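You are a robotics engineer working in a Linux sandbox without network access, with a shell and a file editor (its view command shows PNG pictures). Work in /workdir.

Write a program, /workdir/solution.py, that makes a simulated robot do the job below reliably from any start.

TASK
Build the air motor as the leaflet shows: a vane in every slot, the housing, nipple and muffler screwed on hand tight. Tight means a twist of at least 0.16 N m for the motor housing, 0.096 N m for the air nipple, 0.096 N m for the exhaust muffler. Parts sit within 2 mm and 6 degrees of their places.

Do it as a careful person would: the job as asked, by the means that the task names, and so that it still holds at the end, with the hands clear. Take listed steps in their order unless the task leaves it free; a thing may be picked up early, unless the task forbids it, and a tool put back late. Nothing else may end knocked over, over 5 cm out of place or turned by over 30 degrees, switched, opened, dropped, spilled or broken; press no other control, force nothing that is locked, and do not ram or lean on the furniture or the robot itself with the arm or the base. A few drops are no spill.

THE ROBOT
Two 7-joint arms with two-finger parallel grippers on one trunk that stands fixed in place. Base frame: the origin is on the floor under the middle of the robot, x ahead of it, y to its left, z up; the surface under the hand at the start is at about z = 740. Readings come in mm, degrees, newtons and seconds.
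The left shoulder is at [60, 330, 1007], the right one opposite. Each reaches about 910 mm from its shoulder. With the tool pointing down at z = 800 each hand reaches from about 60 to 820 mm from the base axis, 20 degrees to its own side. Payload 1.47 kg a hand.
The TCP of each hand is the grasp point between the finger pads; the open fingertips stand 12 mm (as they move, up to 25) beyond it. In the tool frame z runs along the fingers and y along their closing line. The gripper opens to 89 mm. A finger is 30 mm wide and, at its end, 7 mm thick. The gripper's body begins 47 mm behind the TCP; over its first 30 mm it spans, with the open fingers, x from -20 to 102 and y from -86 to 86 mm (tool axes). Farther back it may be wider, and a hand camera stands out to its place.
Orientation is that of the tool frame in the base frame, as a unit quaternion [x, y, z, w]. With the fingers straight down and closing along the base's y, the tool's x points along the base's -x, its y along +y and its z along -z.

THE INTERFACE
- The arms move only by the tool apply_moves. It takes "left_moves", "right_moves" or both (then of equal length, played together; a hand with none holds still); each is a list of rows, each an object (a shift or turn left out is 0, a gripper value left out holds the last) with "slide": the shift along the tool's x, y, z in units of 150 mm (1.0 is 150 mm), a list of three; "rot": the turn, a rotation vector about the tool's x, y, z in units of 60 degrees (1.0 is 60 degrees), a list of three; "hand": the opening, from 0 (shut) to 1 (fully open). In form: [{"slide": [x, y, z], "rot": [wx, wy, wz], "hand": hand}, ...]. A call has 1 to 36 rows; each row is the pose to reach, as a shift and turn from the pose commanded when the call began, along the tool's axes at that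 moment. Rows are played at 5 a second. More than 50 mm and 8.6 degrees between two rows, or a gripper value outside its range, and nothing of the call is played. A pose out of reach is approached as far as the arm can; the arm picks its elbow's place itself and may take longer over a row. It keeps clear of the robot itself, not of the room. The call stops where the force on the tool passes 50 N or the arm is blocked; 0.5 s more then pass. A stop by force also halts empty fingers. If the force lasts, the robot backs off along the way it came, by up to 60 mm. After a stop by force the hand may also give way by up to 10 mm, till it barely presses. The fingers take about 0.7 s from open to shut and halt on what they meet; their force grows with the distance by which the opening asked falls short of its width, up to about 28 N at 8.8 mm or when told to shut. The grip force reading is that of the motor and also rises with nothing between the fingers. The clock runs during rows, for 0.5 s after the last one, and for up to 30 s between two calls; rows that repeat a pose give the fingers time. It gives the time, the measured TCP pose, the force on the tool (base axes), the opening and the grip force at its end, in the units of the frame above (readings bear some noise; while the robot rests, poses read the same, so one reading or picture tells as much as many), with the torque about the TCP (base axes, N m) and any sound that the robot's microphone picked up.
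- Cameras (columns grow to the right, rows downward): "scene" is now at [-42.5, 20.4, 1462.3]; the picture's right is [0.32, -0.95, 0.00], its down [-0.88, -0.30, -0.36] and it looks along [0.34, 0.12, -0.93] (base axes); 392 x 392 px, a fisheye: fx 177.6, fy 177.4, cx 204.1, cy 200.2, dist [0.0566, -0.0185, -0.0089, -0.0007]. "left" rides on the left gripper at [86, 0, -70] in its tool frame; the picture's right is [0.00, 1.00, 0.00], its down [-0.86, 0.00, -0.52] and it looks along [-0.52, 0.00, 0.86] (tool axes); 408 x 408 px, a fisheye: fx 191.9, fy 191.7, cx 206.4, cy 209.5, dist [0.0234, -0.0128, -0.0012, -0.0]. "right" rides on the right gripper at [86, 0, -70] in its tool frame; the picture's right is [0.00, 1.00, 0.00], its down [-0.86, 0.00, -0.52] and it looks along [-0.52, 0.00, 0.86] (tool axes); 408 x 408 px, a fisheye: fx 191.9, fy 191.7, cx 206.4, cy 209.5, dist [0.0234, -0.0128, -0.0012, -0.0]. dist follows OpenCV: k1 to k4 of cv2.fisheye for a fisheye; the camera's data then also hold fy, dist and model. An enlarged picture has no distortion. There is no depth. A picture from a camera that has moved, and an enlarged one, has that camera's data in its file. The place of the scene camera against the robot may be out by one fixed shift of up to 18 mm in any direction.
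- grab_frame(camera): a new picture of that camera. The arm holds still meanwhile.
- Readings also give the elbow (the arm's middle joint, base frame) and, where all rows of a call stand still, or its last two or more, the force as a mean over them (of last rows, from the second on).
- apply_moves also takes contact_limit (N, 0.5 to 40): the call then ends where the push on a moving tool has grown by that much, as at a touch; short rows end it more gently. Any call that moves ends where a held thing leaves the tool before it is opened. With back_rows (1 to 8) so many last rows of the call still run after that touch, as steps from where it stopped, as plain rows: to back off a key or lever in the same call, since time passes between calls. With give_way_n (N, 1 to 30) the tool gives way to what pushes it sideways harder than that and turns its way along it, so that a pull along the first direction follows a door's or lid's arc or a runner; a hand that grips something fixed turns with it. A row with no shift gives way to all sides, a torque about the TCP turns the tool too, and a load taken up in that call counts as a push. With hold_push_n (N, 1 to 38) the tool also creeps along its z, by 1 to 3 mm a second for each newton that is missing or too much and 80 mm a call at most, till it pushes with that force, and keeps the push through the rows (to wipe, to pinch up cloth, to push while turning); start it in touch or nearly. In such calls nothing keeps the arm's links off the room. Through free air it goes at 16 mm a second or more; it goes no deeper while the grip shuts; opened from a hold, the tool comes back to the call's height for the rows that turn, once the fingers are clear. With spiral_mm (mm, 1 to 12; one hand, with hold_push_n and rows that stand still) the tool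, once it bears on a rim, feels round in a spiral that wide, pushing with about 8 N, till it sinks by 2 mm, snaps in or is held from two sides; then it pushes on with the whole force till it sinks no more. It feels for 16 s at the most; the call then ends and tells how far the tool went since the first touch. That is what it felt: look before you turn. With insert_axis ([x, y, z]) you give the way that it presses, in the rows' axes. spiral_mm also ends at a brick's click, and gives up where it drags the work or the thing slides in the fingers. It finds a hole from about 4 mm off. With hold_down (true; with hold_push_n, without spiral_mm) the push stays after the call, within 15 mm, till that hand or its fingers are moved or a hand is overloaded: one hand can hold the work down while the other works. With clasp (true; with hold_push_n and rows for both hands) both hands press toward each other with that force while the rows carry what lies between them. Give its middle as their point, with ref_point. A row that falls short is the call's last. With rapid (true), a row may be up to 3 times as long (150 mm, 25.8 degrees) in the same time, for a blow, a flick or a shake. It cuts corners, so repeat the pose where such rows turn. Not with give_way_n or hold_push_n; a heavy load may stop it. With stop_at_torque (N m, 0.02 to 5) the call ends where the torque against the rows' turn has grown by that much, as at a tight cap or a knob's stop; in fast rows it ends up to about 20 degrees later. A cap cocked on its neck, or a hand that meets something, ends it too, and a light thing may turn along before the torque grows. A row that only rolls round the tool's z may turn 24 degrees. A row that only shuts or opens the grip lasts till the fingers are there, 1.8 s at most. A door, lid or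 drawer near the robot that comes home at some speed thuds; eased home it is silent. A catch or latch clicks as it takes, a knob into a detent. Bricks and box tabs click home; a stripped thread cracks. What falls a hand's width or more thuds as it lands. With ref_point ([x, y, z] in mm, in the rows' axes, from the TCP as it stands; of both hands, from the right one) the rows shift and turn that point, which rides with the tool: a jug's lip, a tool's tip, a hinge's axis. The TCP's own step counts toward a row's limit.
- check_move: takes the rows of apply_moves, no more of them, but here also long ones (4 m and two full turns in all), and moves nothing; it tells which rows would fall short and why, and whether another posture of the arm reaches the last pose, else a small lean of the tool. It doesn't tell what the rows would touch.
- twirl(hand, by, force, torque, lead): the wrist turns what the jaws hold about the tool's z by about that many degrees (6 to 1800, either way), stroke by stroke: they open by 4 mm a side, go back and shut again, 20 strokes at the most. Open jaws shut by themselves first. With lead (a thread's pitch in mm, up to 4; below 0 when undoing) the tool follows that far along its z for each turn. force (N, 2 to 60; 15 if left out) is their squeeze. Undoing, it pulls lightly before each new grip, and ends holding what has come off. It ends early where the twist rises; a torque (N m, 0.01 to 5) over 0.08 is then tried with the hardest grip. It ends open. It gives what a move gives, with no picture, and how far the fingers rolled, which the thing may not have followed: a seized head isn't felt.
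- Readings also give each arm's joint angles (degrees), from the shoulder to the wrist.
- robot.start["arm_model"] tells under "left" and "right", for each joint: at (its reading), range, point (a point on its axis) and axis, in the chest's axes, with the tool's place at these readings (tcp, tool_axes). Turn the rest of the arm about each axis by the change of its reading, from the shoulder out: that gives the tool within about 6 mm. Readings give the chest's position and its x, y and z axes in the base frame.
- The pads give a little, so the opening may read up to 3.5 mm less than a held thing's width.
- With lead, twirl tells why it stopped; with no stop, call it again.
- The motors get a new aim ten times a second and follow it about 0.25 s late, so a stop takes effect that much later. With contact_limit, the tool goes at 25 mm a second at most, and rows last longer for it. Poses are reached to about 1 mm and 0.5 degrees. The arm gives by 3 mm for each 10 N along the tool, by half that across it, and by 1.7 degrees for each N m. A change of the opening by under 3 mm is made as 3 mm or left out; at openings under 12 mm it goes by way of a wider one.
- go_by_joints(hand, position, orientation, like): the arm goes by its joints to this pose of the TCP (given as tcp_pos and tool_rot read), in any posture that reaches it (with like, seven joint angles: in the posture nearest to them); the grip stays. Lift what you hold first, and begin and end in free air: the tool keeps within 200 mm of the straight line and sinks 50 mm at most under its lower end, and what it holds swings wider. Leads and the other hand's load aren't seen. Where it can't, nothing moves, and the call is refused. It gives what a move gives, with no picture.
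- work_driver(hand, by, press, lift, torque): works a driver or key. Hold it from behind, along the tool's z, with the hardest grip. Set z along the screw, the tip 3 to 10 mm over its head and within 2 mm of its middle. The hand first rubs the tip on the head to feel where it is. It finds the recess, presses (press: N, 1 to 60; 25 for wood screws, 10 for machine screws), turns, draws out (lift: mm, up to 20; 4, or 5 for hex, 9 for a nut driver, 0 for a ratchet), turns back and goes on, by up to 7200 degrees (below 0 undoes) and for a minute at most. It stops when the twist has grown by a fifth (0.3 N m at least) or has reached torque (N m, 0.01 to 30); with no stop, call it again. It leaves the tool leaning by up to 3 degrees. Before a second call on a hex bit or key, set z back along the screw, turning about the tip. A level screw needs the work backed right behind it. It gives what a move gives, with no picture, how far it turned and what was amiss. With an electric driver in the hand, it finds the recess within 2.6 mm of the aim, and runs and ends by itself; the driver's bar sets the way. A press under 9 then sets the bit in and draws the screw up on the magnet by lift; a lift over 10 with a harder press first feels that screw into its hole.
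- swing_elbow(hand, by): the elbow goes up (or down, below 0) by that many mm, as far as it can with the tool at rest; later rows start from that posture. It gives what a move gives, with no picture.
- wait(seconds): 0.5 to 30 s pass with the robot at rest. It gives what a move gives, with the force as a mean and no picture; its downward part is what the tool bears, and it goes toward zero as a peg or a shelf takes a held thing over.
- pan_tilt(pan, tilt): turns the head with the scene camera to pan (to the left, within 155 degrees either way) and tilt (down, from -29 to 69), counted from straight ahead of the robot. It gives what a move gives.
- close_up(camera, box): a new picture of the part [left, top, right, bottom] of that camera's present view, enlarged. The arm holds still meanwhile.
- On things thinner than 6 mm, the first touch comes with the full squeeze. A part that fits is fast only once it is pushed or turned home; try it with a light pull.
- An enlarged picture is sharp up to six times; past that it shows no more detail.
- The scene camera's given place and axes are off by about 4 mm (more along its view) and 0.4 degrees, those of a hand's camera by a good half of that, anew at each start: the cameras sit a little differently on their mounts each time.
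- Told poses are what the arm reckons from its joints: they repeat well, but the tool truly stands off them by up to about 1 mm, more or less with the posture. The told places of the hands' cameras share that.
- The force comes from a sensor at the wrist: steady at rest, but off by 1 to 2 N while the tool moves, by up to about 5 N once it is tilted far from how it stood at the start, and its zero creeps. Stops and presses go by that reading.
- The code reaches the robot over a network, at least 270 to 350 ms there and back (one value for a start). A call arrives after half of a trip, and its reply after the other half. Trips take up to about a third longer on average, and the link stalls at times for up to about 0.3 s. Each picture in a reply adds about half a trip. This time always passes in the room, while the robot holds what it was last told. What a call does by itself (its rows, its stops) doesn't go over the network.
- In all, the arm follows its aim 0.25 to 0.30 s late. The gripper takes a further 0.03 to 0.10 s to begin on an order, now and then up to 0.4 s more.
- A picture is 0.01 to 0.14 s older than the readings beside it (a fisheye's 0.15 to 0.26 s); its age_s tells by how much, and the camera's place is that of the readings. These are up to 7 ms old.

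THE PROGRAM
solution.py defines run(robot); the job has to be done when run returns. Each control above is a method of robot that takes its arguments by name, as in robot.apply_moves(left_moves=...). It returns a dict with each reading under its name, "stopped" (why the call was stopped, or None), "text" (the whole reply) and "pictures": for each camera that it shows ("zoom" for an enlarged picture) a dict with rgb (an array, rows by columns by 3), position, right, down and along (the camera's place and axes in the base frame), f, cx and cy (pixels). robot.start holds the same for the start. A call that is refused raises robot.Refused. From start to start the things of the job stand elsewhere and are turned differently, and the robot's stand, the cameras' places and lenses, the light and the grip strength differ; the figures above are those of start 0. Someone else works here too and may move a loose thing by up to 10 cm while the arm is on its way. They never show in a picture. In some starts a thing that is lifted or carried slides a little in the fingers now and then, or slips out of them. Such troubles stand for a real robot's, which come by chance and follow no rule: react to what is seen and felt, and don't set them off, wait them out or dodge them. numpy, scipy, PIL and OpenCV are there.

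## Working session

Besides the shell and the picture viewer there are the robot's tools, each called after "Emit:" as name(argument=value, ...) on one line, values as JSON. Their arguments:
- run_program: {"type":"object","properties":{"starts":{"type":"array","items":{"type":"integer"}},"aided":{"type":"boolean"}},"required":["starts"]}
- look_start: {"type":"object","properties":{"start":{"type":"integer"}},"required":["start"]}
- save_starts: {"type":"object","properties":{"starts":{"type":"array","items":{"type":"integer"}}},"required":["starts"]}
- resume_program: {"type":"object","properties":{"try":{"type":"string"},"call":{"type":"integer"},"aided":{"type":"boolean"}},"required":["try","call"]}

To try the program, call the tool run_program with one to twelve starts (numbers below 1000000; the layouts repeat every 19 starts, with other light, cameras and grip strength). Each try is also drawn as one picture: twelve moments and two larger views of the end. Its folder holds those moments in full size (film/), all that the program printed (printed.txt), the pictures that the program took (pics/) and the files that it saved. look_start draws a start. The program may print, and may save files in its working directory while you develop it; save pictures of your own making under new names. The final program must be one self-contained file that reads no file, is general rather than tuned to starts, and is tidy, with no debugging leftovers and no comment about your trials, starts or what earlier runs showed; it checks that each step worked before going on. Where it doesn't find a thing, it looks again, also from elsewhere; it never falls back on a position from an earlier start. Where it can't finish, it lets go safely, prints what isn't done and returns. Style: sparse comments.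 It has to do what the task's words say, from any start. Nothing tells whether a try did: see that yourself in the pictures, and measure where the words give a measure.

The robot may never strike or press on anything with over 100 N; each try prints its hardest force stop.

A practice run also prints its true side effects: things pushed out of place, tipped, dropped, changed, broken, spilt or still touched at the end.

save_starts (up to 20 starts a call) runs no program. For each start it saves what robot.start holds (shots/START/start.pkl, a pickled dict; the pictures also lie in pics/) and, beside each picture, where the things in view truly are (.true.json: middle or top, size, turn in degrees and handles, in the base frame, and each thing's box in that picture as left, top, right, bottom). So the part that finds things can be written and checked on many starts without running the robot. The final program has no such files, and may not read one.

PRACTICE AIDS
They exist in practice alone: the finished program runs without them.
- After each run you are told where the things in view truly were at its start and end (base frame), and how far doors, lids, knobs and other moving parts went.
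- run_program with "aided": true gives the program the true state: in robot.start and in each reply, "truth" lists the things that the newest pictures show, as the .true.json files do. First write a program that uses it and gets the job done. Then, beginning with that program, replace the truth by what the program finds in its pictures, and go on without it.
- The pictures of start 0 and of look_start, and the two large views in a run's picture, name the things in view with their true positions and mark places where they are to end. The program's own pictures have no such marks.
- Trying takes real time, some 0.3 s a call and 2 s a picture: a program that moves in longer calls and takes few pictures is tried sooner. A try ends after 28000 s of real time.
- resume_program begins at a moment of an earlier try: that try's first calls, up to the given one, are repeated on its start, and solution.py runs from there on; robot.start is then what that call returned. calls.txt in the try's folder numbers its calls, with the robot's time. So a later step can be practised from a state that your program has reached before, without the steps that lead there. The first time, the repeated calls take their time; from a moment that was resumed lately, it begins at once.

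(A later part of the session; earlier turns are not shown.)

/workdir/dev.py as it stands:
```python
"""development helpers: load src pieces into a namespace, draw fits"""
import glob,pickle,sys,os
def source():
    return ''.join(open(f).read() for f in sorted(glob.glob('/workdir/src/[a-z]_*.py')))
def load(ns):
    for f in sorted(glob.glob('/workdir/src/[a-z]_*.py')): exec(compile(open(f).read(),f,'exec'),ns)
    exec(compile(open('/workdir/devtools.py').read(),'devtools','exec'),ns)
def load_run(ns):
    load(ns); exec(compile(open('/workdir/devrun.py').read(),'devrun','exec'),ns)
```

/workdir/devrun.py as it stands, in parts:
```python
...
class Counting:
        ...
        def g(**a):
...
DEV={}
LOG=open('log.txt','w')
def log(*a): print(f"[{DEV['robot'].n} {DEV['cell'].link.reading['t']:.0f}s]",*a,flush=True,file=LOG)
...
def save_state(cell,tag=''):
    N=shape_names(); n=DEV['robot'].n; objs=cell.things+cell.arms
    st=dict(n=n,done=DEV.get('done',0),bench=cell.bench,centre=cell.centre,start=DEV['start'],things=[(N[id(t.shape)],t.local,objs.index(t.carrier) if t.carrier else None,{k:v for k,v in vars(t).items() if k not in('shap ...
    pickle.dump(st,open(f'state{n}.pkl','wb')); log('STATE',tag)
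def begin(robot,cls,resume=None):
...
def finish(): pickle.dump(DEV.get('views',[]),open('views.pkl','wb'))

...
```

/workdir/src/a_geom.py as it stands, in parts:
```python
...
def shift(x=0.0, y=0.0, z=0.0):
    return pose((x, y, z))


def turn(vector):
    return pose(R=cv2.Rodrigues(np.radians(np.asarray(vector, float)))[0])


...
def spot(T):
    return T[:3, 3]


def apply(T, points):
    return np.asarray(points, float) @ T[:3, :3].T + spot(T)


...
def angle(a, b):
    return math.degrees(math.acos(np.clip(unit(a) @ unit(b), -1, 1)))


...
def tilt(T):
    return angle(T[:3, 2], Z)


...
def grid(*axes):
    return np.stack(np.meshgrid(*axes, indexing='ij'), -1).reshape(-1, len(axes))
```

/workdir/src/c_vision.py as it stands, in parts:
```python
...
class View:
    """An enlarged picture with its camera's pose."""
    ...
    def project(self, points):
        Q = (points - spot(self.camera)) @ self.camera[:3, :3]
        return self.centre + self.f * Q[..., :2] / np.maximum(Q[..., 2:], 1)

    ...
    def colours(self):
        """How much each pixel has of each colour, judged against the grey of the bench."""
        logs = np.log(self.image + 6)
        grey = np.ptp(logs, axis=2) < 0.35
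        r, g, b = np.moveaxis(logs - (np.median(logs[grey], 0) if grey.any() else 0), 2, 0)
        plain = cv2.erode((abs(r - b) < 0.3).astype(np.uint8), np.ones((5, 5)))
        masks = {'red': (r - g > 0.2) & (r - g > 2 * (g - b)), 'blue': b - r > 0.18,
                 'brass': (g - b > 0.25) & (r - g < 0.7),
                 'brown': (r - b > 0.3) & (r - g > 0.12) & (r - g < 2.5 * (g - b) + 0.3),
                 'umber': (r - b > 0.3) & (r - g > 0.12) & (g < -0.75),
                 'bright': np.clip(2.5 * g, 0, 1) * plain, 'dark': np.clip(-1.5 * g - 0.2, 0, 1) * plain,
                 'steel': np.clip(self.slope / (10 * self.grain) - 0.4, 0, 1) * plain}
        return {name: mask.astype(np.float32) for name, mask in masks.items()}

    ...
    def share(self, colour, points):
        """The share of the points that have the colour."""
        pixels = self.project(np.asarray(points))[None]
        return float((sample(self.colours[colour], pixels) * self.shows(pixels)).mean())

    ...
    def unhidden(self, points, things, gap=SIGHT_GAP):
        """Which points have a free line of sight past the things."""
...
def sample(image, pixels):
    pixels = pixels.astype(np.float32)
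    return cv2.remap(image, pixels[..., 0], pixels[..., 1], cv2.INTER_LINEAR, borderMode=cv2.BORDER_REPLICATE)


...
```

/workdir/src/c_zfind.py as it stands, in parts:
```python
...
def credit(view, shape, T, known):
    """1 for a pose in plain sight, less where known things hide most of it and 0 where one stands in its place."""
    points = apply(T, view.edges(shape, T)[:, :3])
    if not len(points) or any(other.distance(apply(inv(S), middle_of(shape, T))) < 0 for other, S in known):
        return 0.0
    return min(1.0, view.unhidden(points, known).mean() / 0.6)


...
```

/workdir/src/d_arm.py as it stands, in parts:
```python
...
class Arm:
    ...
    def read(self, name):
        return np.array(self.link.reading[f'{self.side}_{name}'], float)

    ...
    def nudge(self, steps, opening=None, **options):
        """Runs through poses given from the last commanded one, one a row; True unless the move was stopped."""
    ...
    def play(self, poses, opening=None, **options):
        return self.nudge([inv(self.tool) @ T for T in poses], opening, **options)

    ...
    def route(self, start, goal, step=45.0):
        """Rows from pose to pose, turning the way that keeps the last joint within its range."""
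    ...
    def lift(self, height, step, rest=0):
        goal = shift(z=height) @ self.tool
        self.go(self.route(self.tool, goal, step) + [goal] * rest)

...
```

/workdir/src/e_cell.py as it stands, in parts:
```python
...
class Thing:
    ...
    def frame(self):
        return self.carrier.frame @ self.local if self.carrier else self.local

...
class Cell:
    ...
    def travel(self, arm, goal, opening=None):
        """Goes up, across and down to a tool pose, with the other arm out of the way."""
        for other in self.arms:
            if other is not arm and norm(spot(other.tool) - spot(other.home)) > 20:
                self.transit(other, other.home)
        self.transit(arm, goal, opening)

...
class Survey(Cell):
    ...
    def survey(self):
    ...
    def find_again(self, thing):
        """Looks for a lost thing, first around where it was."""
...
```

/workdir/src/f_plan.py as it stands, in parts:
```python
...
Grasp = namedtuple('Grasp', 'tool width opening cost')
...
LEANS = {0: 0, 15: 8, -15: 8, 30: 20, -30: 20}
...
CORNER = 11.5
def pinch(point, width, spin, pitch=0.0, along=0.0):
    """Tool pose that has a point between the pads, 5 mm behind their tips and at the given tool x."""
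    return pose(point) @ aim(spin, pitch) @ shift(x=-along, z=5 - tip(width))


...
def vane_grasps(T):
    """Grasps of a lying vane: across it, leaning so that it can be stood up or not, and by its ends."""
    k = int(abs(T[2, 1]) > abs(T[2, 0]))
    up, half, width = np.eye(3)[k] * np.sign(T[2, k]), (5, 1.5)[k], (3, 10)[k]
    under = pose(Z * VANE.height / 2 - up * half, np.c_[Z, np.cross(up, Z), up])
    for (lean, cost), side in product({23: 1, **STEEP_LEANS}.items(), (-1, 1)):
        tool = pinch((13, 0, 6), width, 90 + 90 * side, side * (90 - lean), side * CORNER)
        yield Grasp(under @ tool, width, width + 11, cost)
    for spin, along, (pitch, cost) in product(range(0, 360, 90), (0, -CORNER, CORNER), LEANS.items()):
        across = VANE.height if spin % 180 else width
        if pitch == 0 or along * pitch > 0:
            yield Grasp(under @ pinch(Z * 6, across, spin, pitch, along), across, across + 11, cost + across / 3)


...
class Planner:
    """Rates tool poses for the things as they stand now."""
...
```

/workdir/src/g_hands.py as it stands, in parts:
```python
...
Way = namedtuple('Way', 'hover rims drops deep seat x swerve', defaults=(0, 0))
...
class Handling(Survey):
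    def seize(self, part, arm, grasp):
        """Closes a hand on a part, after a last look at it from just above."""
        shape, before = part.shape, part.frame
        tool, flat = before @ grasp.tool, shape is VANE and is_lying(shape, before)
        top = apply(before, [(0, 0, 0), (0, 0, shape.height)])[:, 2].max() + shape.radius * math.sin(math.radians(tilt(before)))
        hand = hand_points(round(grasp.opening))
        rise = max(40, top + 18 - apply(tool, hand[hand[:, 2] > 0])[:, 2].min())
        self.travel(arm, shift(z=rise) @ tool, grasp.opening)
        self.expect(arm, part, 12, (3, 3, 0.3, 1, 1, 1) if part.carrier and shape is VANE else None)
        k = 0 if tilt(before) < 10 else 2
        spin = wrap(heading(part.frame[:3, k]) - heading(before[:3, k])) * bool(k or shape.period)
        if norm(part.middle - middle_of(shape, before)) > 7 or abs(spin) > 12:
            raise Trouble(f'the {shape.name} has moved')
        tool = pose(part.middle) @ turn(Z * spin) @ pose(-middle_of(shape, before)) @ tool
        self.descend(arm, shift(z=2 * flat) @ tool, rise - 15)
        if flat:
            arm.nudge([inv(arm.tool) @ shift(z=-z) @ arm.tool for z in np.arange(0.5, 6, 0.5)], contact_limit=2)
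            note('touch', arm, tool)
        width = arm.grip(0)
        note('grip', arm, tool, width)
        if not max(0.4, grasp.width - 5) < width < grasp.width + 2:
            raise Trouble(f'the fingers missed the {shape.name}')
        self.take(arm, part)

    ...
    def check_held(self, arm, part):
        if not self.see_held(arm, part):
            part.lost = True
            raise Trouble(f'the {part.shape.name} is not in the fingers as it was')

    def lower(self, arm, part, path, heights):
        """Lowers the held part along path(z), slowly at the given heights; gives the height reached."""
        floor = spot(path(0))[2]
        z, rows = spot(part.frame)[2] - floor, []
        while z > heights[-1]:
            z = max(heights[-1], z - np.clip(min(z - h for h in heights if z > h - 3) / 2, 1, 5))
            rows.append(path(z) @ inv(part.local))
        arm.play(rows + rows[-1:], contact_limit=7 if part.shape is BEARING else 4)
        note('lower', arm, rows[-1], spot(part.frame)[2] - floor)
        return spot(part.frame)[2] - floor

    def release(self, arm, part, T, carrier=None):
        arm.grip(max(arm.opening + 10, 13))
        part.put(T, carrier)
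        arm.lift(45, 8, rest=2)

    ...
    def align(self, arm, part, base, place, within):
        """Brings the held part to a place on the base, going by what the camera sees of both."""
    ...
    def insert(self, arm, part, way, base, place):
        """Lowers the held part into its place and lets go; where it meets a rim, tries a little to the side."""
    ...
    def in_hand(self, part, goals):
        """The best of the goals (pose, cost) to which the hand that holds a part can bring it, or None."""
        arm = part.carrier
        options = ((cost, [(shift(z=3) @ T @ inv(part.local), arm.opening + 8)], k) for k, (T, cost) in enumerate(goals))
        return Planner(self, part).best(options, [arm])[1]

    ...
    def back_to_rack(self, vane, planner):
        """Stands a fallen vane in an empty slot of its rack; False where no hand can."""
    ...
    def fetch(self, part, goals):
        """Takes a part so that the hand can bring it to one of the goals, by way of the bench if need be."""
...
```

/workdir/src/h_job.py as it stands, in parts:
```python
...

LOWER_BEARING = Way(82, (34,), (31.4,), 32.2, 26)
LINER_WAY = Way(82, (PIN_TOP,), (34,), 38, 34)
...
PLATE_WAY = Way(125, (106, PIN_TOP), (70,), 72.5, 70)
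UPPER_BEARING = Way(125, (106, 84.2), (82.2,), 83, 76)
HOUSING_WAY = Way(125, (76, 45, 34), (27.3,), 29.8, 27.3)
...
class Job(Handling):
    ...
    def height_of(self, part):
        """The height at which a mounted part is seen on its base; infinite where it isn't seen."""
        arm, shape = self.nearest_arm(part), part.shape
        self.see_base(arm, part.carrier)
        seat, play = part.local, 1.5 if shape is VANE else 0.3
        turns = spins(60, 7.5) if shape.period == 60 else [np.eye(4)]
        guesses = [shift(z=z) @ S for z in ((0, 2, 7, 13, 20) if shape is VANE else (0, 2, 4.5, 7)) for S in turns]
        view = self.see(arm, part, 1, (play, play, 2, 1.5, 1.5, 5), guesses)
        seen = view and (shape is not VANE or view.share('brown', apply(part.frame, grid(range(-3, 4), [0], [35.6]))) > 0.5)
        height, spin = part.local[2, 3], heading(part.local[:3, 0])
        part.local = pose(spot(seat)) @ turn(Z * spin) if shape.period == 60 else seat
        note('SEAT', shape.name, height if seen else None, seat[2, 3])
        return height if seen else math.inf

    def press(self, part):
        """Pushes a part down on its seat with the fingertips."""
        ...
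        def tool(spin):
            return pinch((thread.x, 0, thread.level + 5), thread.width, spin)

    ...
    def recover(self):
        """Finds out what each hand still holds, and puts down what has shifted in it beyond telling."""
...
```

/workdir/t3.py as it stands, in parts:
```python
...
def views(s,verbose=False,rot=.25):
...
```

View /workdir/pics/v.png

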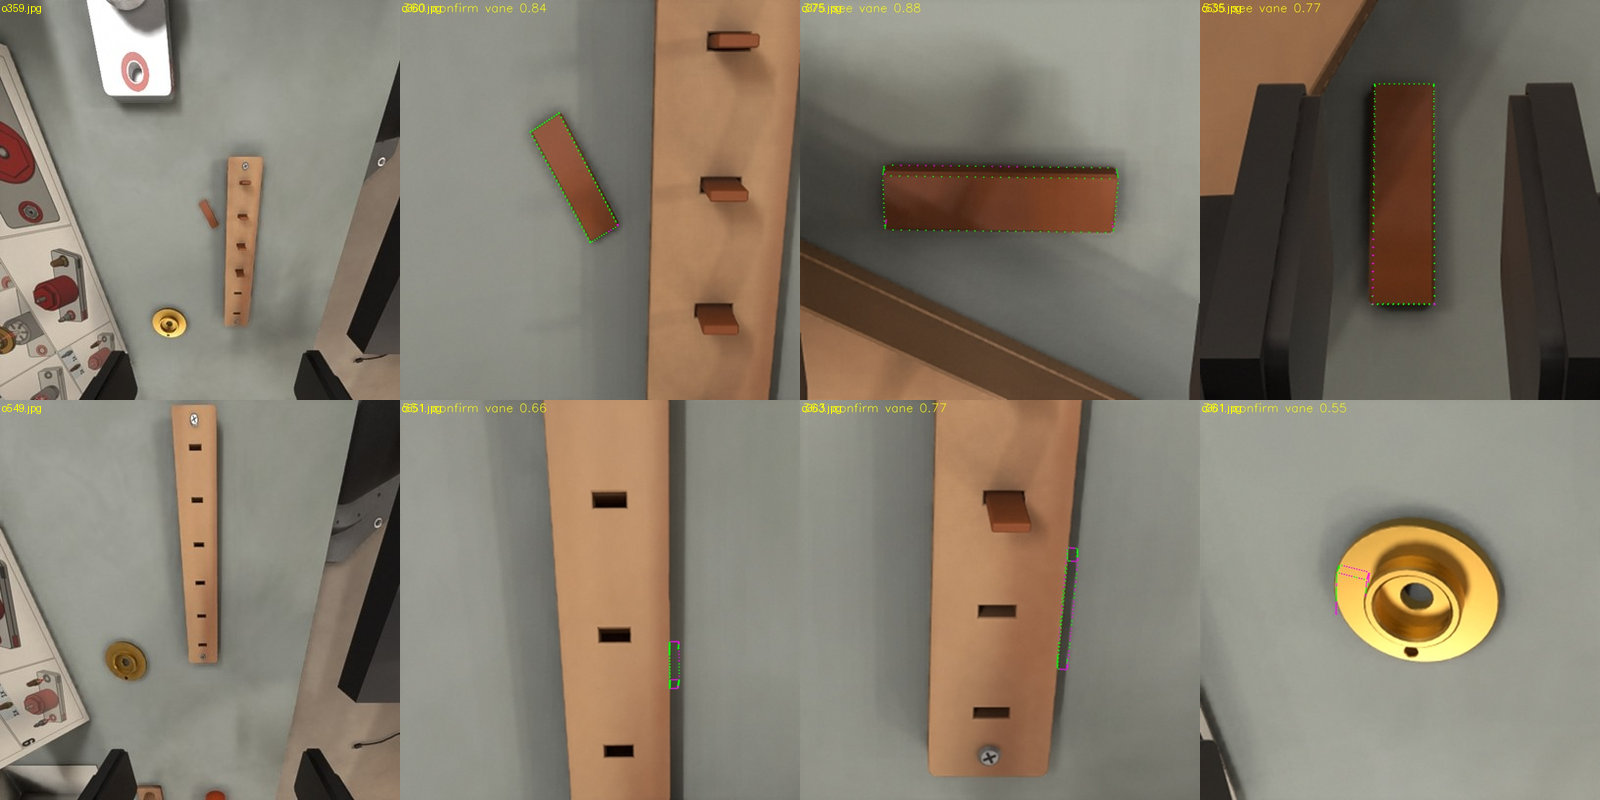

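```bash
cd /workdir && cat > solution.py <<'E'
import sys; sys.path.insert(0,'/workdir')
import dev; dev.load_run(globals())
def work(c):
    c.survey(); save_state(c)
    part=c.all(BEARING)[0]; way=LOWER_BEARING
    base,places=c.places(part,way); goals=[(base.frame@p,k) for p,k in places]
    c.fetch(part,goals); arm=part.carrier; place=places[c.in_hand(part,goals)][0]
    at=lambda z,o=(0,0): shift(*o,z-31.4)@place
    c.travel(arm,base.frame@at(82)@inv(part.local)); c.check_held(arm,part); c.align(arm,part,base,at(82),2)
    H=lambda: round(spot(inv(base.frame)@part.frame)[2],2)
    for m,o in [(1,(0,0)),(1,(.6,0)),(1,(0,-.9)),(1,(-.9,.3)),(2,(0,0)),(2,(.9,0)),(2,(-1.5,1)),(2,(0,2.5))]:
        arm.go(arm.route(arm.tool,base.frame@at(39)@inv(part.local),8)); arm.nudge([np.eye(4)])
        c.align(arm,part,base,at(39,o),.25)
        t0=c.link.reading['t']
        if m==1:
            arm.play([base.frame@at(z,o)@inv(part.local) for z in (37,35,34,33,32,31,30,29,28,28)],contact_limit=15)
        else:
            arm.play([base.frame@at(z,o)@inv(part.local) for z in (37,35.5,35.5)],contact_limit=4)
            arm.nudge([np.eye(4)]*2,hold_push_n=8,spiral_mm=3,insert_axis=(-arm.tool[2,:3]).tolist())
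            log([l for l in c.link.reading['text'].split('\n') if 'spiral' in l or 'stop' in l or 'touch' in l])
        log('RESULT',m,o,H(),spot(inv(base.frame)@part.frame)[:2],arm.read('ft_force'),c.link.reading['t']-t0,c.link.reading['stopped'])
        if (m,o)!=(2,(0,2.5)): arm.lift(8,2)
    c.release(arm,part,base.frame@at(26),base); c.height_of(part)
    arm=c.arms[0]
    for lean in (0,30,45,60,-30):
        T=pinch((400,170-0,745),20,0,lean,CORNER*np.sign(lean)); T=shift(60,-30)@T
        c.travel(arm,shift(z=15)@T,20)
        arm.play([shift(z=z)@T for z in (10,7,*np.arange(5,-4,-.5))],contact_limit=5)
        z=spot(arm.tool)[2]-spot(T)[2]; F=arm.read('ft_force')
        arm.nudge([np.eye(4)]*4,hold_push_n=3,insert_axis=(-arm.tool[2,:3]).tolist())
        log('TOUCH',lean,round(z,2),F,round(spot(arm.tool)[2]-spot(T)[2],2),arm.read('ft_force'))
    arm.lift(40,10); save_state(c)
def run(robot):
    c=begin(robot,Job,None)
    try: work(c)
    except Exception: traceback.print_exc(file=LOG); print('CRASH')
    finish()
E
```

```text
(no output)
```

Emit:
run_program(starts=[8])

```text
start 8: the program ran to its end; ended at 334 s after 163 calls; force stops 0; side effects: none; picture: runs/024_start8/film.png
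truly, at the start (base frame, mm): motor bearing middle [530.0, -183.0, 768.0], turned -90.0 degrees; motor bearing middle [530.0, -239.0, 768.0], turned -90.0 degrees; cylinder liner middle [400.0, 82.0, 758.0], turned 161.0 degrees; slotted rotor middle [463.0, -401.0, 780.0], turned -23.0 degrees; rotor vane middle [410.0, 365.0, 762.0], turned 0.0 degrees; rotor vane middle [410.0, 329.0, 762.0], turned 0.0 degrees; rotor vane middle [410.0, 293.0, 762.0], turned 0.0 degrees; rotor vane middle [410.0, 257.0, 762.0], turned 0.0 degrees; rotor vane middle [410.0, 221.0, 762.0], turned 0.0 degrees; rotor vane middle [410.0, 185.0, 762.0], turned 0.0 degrees; end plate middle [524.0, 392.0, 747.0], turned -101.0 degrees; motor housing middle [357.0, -31.0, 774.0], turned -127.0 degrees; air nipple middle [358.0, -123.0, 748.0], turned -52.0 degrees; exhaust muffler middle [414.0, -228.0, 748.0], turned -55.0 degrees; motor manifold middle [520.0, 30.0, 777.0], turned -90.0 degrees; fuse leaflet middle [726.0, -190.0, 873.0], turned 90.0 degrees
truly, at the end (base frame, mm): motor bearing middle [522.0, 37.0, 774.0], turned 83.0 degrees; motor bearing middle [530.0, -239.0, 768.0], turned -90.0 degrees; cylinder liner middle [400.0, 82.0, 758.0], turned 161.0 degrees; slotted rotor middle [463.0, -401.0, 780.0], turned -23.0 degrees; rotor vane middle [410.0, 365.0, 762.0], turned 0.0 degrees; rotor vane middle [410.0, 329.0, 762.0], turned 0.0 degrees; rotor vane middle [410.0, 293.0, 762.0], turned 0.0 degrees; rotor vane middle [410.0, 257.0, 762.0], turned 0.0 degrees; rotor vane middle [410.0, 221.0, 762.0], turned 0.0 degrees; end plate middle [524.0, 392.0, 747.0], turned -101.0 degrees; motor housing middle [357.0, -31.0, 774.0], turned -127.0 degrees; air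 nipple middle [358.0, -123.0, 748.0], turned -52.0 degrees; exhaust muffler middle [414.0, -228.0, 748.0], turned -55.0 degrees; filter lid middle [395.0, 700.0, 754.0], turned -90.0 degrees; oil dipstick middle [535.0, 682.0, 785.0], turned -90.0 degrees; acorn nut middle [465.0, 735.0, 750.0], turned -90.0 degrees
CRASH
```

```bash
cd /workdir; R=$(ls -d runs/* | tail -1); echo $R; grep -v "see manifold\|align\|confirm" $R/log.txt | cut -c1-420 | tail -42
```

```text
runs/024_start8
[37 59s] inspect nipple 0.37 [375.55 -109.65 748.56] h-51.9 z(-45.1,-35.3) seed [ 357.47 -123.47  740.  ]
[47 82s] STATE 
[47 82s] plan bearing right [529.86 -183.89 792.51] h-90.0 z(0.0,0.0) [522.33 29.41 799.92] h-90.3 z(-0.0,-0.0)
[51 94s] see bearing 0.91 [530.59 -182.54 764.05] h0.2 z(-0.0,-0.1) d [ 0.73 43.85 24.06] r [ 0.1 -0.   0.2]
[53 98s] down off [ 0.01  0.14 -0.27] [-0.   0.  -0.1] F [-0.2  0.  -0.4] 
[54 99s] grip off [ 0.01  0.04 -0.17] [-0.   0.  -0.1] F [-0.1 -0.1 -0.3] 26.1 
[57 108s] slid 0.79 0.8
[57 108s] held bearing 0.79 [521.32 29.75 822.77] h179.6 z(0.4,0.3) d [ 0.23 -0.03 -0.31] r [ 0.3 -0.5  0. ]
[66 121s] RESULT 1 (0, 0) 31.87 [ 0.52 -0.28] [-2.7 -3.5  7. ] 2.799999999999997 None
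[80 139s] RESULT 1 (0.6, 0) 31.97 [ 0.67 -0.32] [-1.9 -2.8  5.3] 2.9000000000000057 None
[89 151s] RESULT 1 (0, -0.9) 31.72 [ 0.57 -0.31] [-2.9 -1.5  6. ] 2.799999999999983 None
[98 163s] RESULT 1 (-0.9, 0.3) 30.99 [-0.66  0.1 ] [1.6 0.  3.1] 2.9000000000000057 None
[108 192s] ['the right tool went since the first touch: [4.7, -1.6, -0.3]']
[108 192s] RESULT 2 (0, 0) 30.95 [-1.32 -4.8 ] [0.1 1.8 7.1] 19.100000000000023 None
[123 226s] ['the right tool went since the first touch: [-0.5, -0.3, -1.0]']
[123 226s] RESULT 2 (0.9, 0) 31.03 [1.27 0.04] [ 1.7 -5.7 10.7] 19.099999999999994 None
[132 253s] ['the right tool went since the first touch: [1.8, 2.5, 0.2]']
[132 253s] RESULT 2 (-1.5, 1) 31.29 [ 2.42 -1.19] [-1.3  4.   5.8] 19.700000000000017 None
[141 280s] ['the right tool went since the first touch: [-1.2, 5.3, 0.1]']
[141 280s] RESULT 2 (0, 2.5) 30.45 [5.36 3.46] [-3.3  2.6  7.3] 19.80000000000001 None
[145 284s] see bearing 0.42 [522.91 37.02 770.38] h167.3 z(0.1,-0.3) d [ 0.77 -0.28 29.91] r [ 0.4  0.1 -0. ]
[145 284s] SEAT bearing None 26.0
[150 301s] TOUCH 0 0.35 [ 0.  -0.4  0.1] 0.25 [-0.8  0.3  2.6]
[154 311s] TOUCH 30 1.2 [-0.1 -0.3  0.2] 1.1 [-0.8  0.7  3. ]
[158 321s] TOUCH 45 0.62 [ 0.  -0.1  0.8] 0.62 [-0.4 -0.2  2.9]
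Traceback (most recent call last):
  File "solution.py", line 35, in run
    try: work(c)
         ~~~~^^^
  File "solution.py", line 27, in work
    c.travel(arm,shift(z=15)@T,20)
    ~~~~~~~~^^^^^^^^^^^^^^^^^^^^^^
  File "/workdir/src/e_cell.py", line 76, in travel
    self.transit(arm, goal, opening)
    ~~~~~~~~~~~~^^^^^^^^^^^^^^^^^^^^
  File "/workdir/src/e_cell.py", line 100, in transit
    raise Trouble(f'the {arm.side} arm fell short of its aim')
<run_path>.Trouble: the left arm fell short of its aim
```

```bash
cd /workdir && grep "see manifold" runs/024_start8/log.txt | tail -1; cat > t12.py <<'E'
import dev; dev.load(globals())
import glob
for R in ['020_start21','020_start23','023_start27']:
    V=pickle.load(open(f'runs/{R}/views.pkl','rb'))
    k=0
    for n,kind,name,d,T0,T,oth,_ in V:
        if name=='vane' and kind=='see' and n<560:
            v=View(*d); logs=np.log(v.image+6); grey=np.ptp(logs,axis=2)<0.35; L=logs-(np.median(logs[grey],0) if grey.any() else 0)
            def col(P):
                c=np.median(sample(L,v.project(apply(T,P))[None])[0],0); return np.array([c[0]-c[1],c[1]-c[2],c[1]])
            top=grid(range(-3,4),[0],[35.6]) if tilt(T)<20 else grid([0],[0],range(5,30))
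            k+=1
            if k%2 or tilt(T)>20 or k<5: print(R,n,'vane',col(top),'rack',col(grid(range(-3,4),[-9,9],[12.6])) if T[2,3]<750 and tilt(T)<20 else '')
E
python3 t12.py
```

```text
[144 284s] see manifold 0.81 [522.47 36.30 740.47] h77.3 z(-0.0,0.1) d [-3.25  4.78 -0.55] r [-0.  -0.  -6.4]
020_start21 114 vane [ 0.52  0.28 -0.52] rack [0.3  0.2  0.06]
020_start21 143 vane [ 0.49  0.33 -0.02] rack 
020_start21 146 vane [ 0.53  0.31 -0.43] rack [0.29 0.23 0.19]
020_start21 170 vane [ 0.46  0.28 -0.14] rack 
020_start21 173 vane [ 0.51  0.26 -0.37] rack [0.27 0.23 0.22]
020_start21 217 vane [ 0.49  0.26 -0.38] rack [0.26 0.23 0.2 ]
020_start21 246 vane [ 0.53  0.29 -0.38] rack [0.27 0.22 0.07]
020_start21 279 vane [ 0.59  0.39 -0.86] rack [ 0.25  0.2  -0.02]
020_start23 139 vane [ 0.45  0.24 -0.28] rack [ 0.27  0.21 -0.05]
020_start23 164 vane [ 0.5   0.42 -0.36] rack 
020_start23 167 vane [0.41 0.19 0.31] rack [0.21 0.16 0.62]
023_start27 326 vane [ 0.52  0.31 -0.43] rack [ 0.31  0.22 -0.04]
023_start27 345 vane [ 0.47  0.27 -0.21] rack 
023_start27 348 vane [ 0.55  0.36 -0.44] rack [0.31 0.23 0.03]
023_start27 375 vane [ 0.55  0.38 -0.7 ] rack 
023_start27 390 vane [ 0.54  0.36 -0.43] rack [0.31 0.23 0.09]
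023_start27 421 vane [ 0.55  0.37 -0.41] rack [0.29 0.25 0.15]
023_start27 478 vane [ 0.53  0.3  -0.35] rack [0.27 0.23 0.21]
023_start27 505 vane [ 0.5   0.29 -0.44] rack [0.27 0.23 0.16]
023_start27 530 vane [ 0.54  0.34 -0.07] rack 
023_start27 535 vane [ 0.54  0.35 -0.05] rack 
```

```bash
cd /workdir && python3 - <<'E'
def sub(f,a,b,n=1):
    f='/workdir/'+f
    s=open(f).read(); assert s.count(a)>=1,(f,a); open(f,'w').write(s.replace(a,b) if n==0 else s.replace(a,b,n))
sub('src/c_vision.py',"(r - b > 0.3) & (r - g > 0.12) & (g < -0.75)","(r - g > 0.37) & (abs(g - b - 0.7 * (r - g)) < 0.4 * (r - g))")
sub('src/c_zfind.py','''    return min(1.0, view.unhidden(points, known).mean() / 0.6)
''','''    if shape is VANE and view.share('umber', apply(T, grid([-2, 2], [0], range(14, 35, 3)))) < 0.4:
        return 0.0
    return min(1.0, view.unhidden(points, known).mean() / 0.6)
''')
sub('src/c_zfind.py','''and 0 where one stands in its place."""''','''and 0 where it cannot be."""''')
sub('src/g_hands.py',"np.arange(0.5, 6, 0.5)], contact_limit=2)","np.arange(0.5, 7, 0.5)], contact_limit=4)")
sub('src/f_plan.py',"product(range(0, 360, 90), (0, -CORNER, CORNER), LEANS.items())","product(range(0, 360, 90), (0, -6, 6), LEANS.items())")
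sub('src/f_plan.py','''        if pitch == 0 or along * pitch > 0:
            yield Grasp(under @ pinch(Z * 6, across, spin, pitch, along), across, across + 11, cost + across / 3)
''','''        if pitch == 0 or along == 0:
            tool = pinch(Z * 6, across, spin, pitch, along + CORNER * np.sign(pitch))
            yield Grasp(under @ tool, across, across + 11, cost + across / 3 + abs(along) / 2)
''')
sub('src/h_job.py',"Way(82, (34,), (31.4,), 32.2, 26)","Way(82, (34,), (31.4,), 33.5, 26)")
sub('src/h_job.py',"(82.2,), 83, 76)","(82.2,), 83.7, 76)")
sub('src/g_hands.py',"contact_limit=7 if part.shape is BEARING else 4","contact_limit=5")
sub('src/h_job.py',"view.share('brown',","view.share('umber',")
E
cat > solution.py <<'E'
import sys; sys.path.insert(0,'/workdir')
import dev; dev.load_run(globals())
def work(c):
    global vane_grasps
    M=c.the(MANIFOLD); M.put(shift(522.47,36.3,740.47)@turn(Z*77.3))
    part=c.all(BEARING)[0]; part.put(M.frame@shift(z=26),M)
    c.height_of(part); c.press(part); c.height_of(part)
    vane=c.all(VANE)[0]; all_grasps=vane_grasps
    for k,(lean,place,yaw) in enumerate([(45,(480,230),20),(30,(480,180),100),(60,(490,260),-40)]):
      try:
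        log('======== lean',lean)
        goal=shift(*place,752)@turn(Z*yaw)
        c.fetch(vane,[(goal,0)]); arm=vane.carrier
        c.travel(arm,goal@turn(X*15)@inv(vane.local)); c.release(arm,vane,goal); vane.lost=True
        c.find_again(vane); save_state(c)
        vane_grasps=lambda T: [g for g in all_grasps(T) if abs(angle((T@g.tool)[:3,2],-Z)-lean)<3 and abs(angle(g.tool[:3,2],-Z)-(90-lean))<3]
        ok=c.back_to_rack(vane,Planner(c,vane)); log('RACK',ok)
        if not ok:
            vane_grasps=all_grasps; log('RACK',c.back_to_rack(vane,Planner(c,vane)))
      except Trouble as t:
        log('TROUBLE',t); c.recover()
        if vane.lost: c.find_again(vane)
      vane_grasps=all_grasps
def run(robot):
    c=begin(robot,Job,'024_start8/state47.pkl'); DEV['robot'].n=145
    try: work(c)
    except Exception: traceback.print_exc(file=LOG); print('CRASH')
    finish()
E
```

```text
(no output)
```

Emit:
resume_program(try="024_start8", call=145)

```text
start 8: the program ran to its end; ended at 413 s after 71 calls; force stops 0; side effects: motor vane6 is still touched; picture: runs/025_start8/film.png
truly, at the start (base frame, mm): motor bearing middle [530.0, -183.0, 768.0], turned -90.0 degrees; motor bearing middle [530.0, -239.0, 768.0], turned -90.0 degrees; cylinder liner middle [400.0, 82.0, 758.0], turned 161.0 degrees; slotted rotor middle [463.0, -401.0, 780.0], turned -23.0 degrees; rotor vane middle [410.0, 365.0, 762.0], turned 0.0 degrees; rotor vane middle [410.0, 329.0, 762.0], turned 0.0 degrees; rotor vane middle [410.0, 293.0, 762.0], turned 0.0 degrees; rotor vane middle [410.0, 257.0, 762.0], turned 0.0 degrees; rotor vane middle [410.0, 221.0, 762.0], turned 0.0 degrees; rotor vane middle [410.0, 185.0, 762.0], turned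 0.0 degrees; end plate middle [524.0, 392.0, 747.0], turned -101.0 degrees; motor housing middle [357.0, -31.0, 774.0], turned -127.0 degrees; air nipple middle [358.0, -123.0, 748.0], turned -52.0 degrees; exhaust muffler middle [414.0, -228.0, 748.0], turned -55.0 degrees; motor manifold middle [520.0, 30.0, 777.0], turned -90.0 degrees; fuse leaflet middle [726.0, -190.0, 873.0], turned 90.0 degrees
truly, at the end (base frame, mm): motor bearing middle [522.0, 36.0, 774.0], turned 84.0 degrees; motor bearing middle [530.0, -239.0, 768.0], turned -90.0 degrees; cylinder liner middle [400.0, 82.0, 758.0], turned 161.0 degrees; slotted rotor middle [463.0, -401.0, 780.0], turned -23.0 degrees; rotor vane middle [410.0, 365.0, 762.0], turned 0.0 degrees; rotor vane middle [410.0, 329.0, 762.0], turned 0.0 degrees; rotor vane middle [410.0, 293.0, 762.0], turned 0.0 degrees; rotor vane middle [410.0, 257.0, 762.0], turned 0.0 degrees; rotor vane middle [410.0, 221.0, 762.0], turned 0.0 degrees; rotor vane middle [561.0, 183.0, 741.0], turned 20.0 degrees; end plate middle [524.0, 392.0, 747.0], turned -101.0 degrees; motor housing middle [357.0, -31.0, 774.0], turned -127.0 degrees; air nipple middle [358.0, -123.0, 748.0], turned -52.0 degrees; exhaust muffler middle [414.0, -228.0, 748.0], turned -55.0 degrees; motor manifold middle [522.0, 36.0, 777.0], turned -103.0 degrees; motor leaflet middle [722.0, 291.0, 873.0], turned -85.0 degrees
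```

```bash
cd /workdir; R=$(ls -d runs/* | tail -1); echo $R; grep -v "see manifold\|STATE" $R/log.txt | sed 's/stopped in row//; s/: the force on the.*//; s/; the commanded.*//' | cut -c1-170 | head -90
```

```text
runs/025_start8
[147 285s] see bearing 0.41 [522.72 37.01 770.23] h77.3 z(-0.3,-0.3) d [ 0.75 -0.21 29.72] r [ 0.3 -0.3 -0. ]
[147 285s] SEAT bearing None 26.0
[152 296s] down off [0.23 1.13 6.03] [-0.  -0.3 -0.1] F [-0.4 -0.3  1.8]  17 (right hand)
[155 298s] see bearing 0.46 [522.42 35.71 768.62] h77.3 z(-0.1,-0.1) d [-0.6  -0.14 28.3 ] r [ 0.2 -0.1 -0. ]
[155 298s] SEAT bearing 28.3 26.0
[155 298s] ======== lean 45
[155 298s] plan vane left [402.26 185.69 796.03] h-179.9 z(0.0,-0.0) [471.54 226.92 804.14] h-160.0 z(0.0,0.0)
[159 310s] see vane 0.90 [410.61 185.11 743.91] h0.2 z(0.2,-0.0) d [ -0.66 -90.6    3.92] r [0.  0.2 0.1]
[165 319s] down off [-1.06  0.32  0.05] [ 0.5 -0.1  0.2] F [0.  0.  0.1] 
[168 322s] grip off [ 0.24  0.72 -0.85] [-0.1  0.3 -0.4] F [ 0.1 -0.4  0. ] 2.7 
[176 337s] confirm vane 0.85 [491.93 203.39 741.38] h-151.0 z(-24.8,43.5) d [0. 0. 0.] r [-0.  0.  0.]
[177 337s] confirm vane 0.00 [399.88 347.74 754.00] h0.0 z(0.0,0.0) d [0. 0. 0.] r [0. 0. 0.]
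[178 337s] confirm vane 0.00 [411.34 185.34 754.00] h0.0 z(0.0,0.0) d [0. 0. 0.] r [0. 0. 0.]
[187 352s] inspect vane 0.81 [477.98 229.79 741.29] h28.0 z(27.0,-50.5) seed [484.24 216.92 740.  ]
[187 352s] RACK False
[187 352s] RACK False
[187 352s] ======== lean 30
[187 352s] plan vane left [485.40 212.46 764.43] h28.0 z(2.3,3.9) [331.35 147.76 766.40] h28.0 z(2.3,3.9)
[190 367s] see vane 0.04 [472.91 230.52 741.67] h24.4 z(23.8,-52.0) d [-5.06  0.74  0.38] r [ 0.2  0.8 -3.6]
[190 367s] TROUBLE the vane is not where it was
[196 377s] confirm vane 0.81 [546.95 196.53 741.02] h18.7 z(16.4,-46.6) d [0. 0. 0.] r [-0. -0. -0.]
[197 377s] confirm vane 0.41 [411.34 327.32 754.00] h27.2 z(-0.0,-0.0) d [0. 0. 0.] r [-0. -0.  0.]
[198 377s] confirm vane 0.00 [410.61 184.59 754.00] h0.0 z(0.0,0.0) d [0. 0. 0.] r [0. 0. 0.]
[207 391s] inspect vane 0.85 [546.00 196.49 741.71] h27.3 z(26.4,-50.9) seed [552.05 182.05 740.  ]
[207 391s] ======== lean 60
[207 391s] plan vane left [540.63 200.86 766.14] h-73.3 z(25.5,-42.1) [474.27 241.26 794.38] h-130.0 z(18.4,21.9)
[210 403s] see vane 0.86 [561.39 165.30 741.25] h26.1 z(-25.2,51.4) d [-1.    0.4   0.17] r [-0.9  1.2 -1.3]
[212 407s] down off [-0.04 -0.04 -0.12] [ 0.1 -0.2  0.2] F [ 0.2 -0.2  0.2] 
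[213 409s] touch off [0.26 0.26 1.08] [-0.1 -0.1  0.1] F [-0.2 -0.1  1.3]  7 (left hand)
[214 410s] grip off [0.16 0.16 1.58] [ 0.1 -0.2  0.1] F [ 0.  -0.4  2.8] 0.0 
[214 410s] TROUBLE the fingers missed the vane
```

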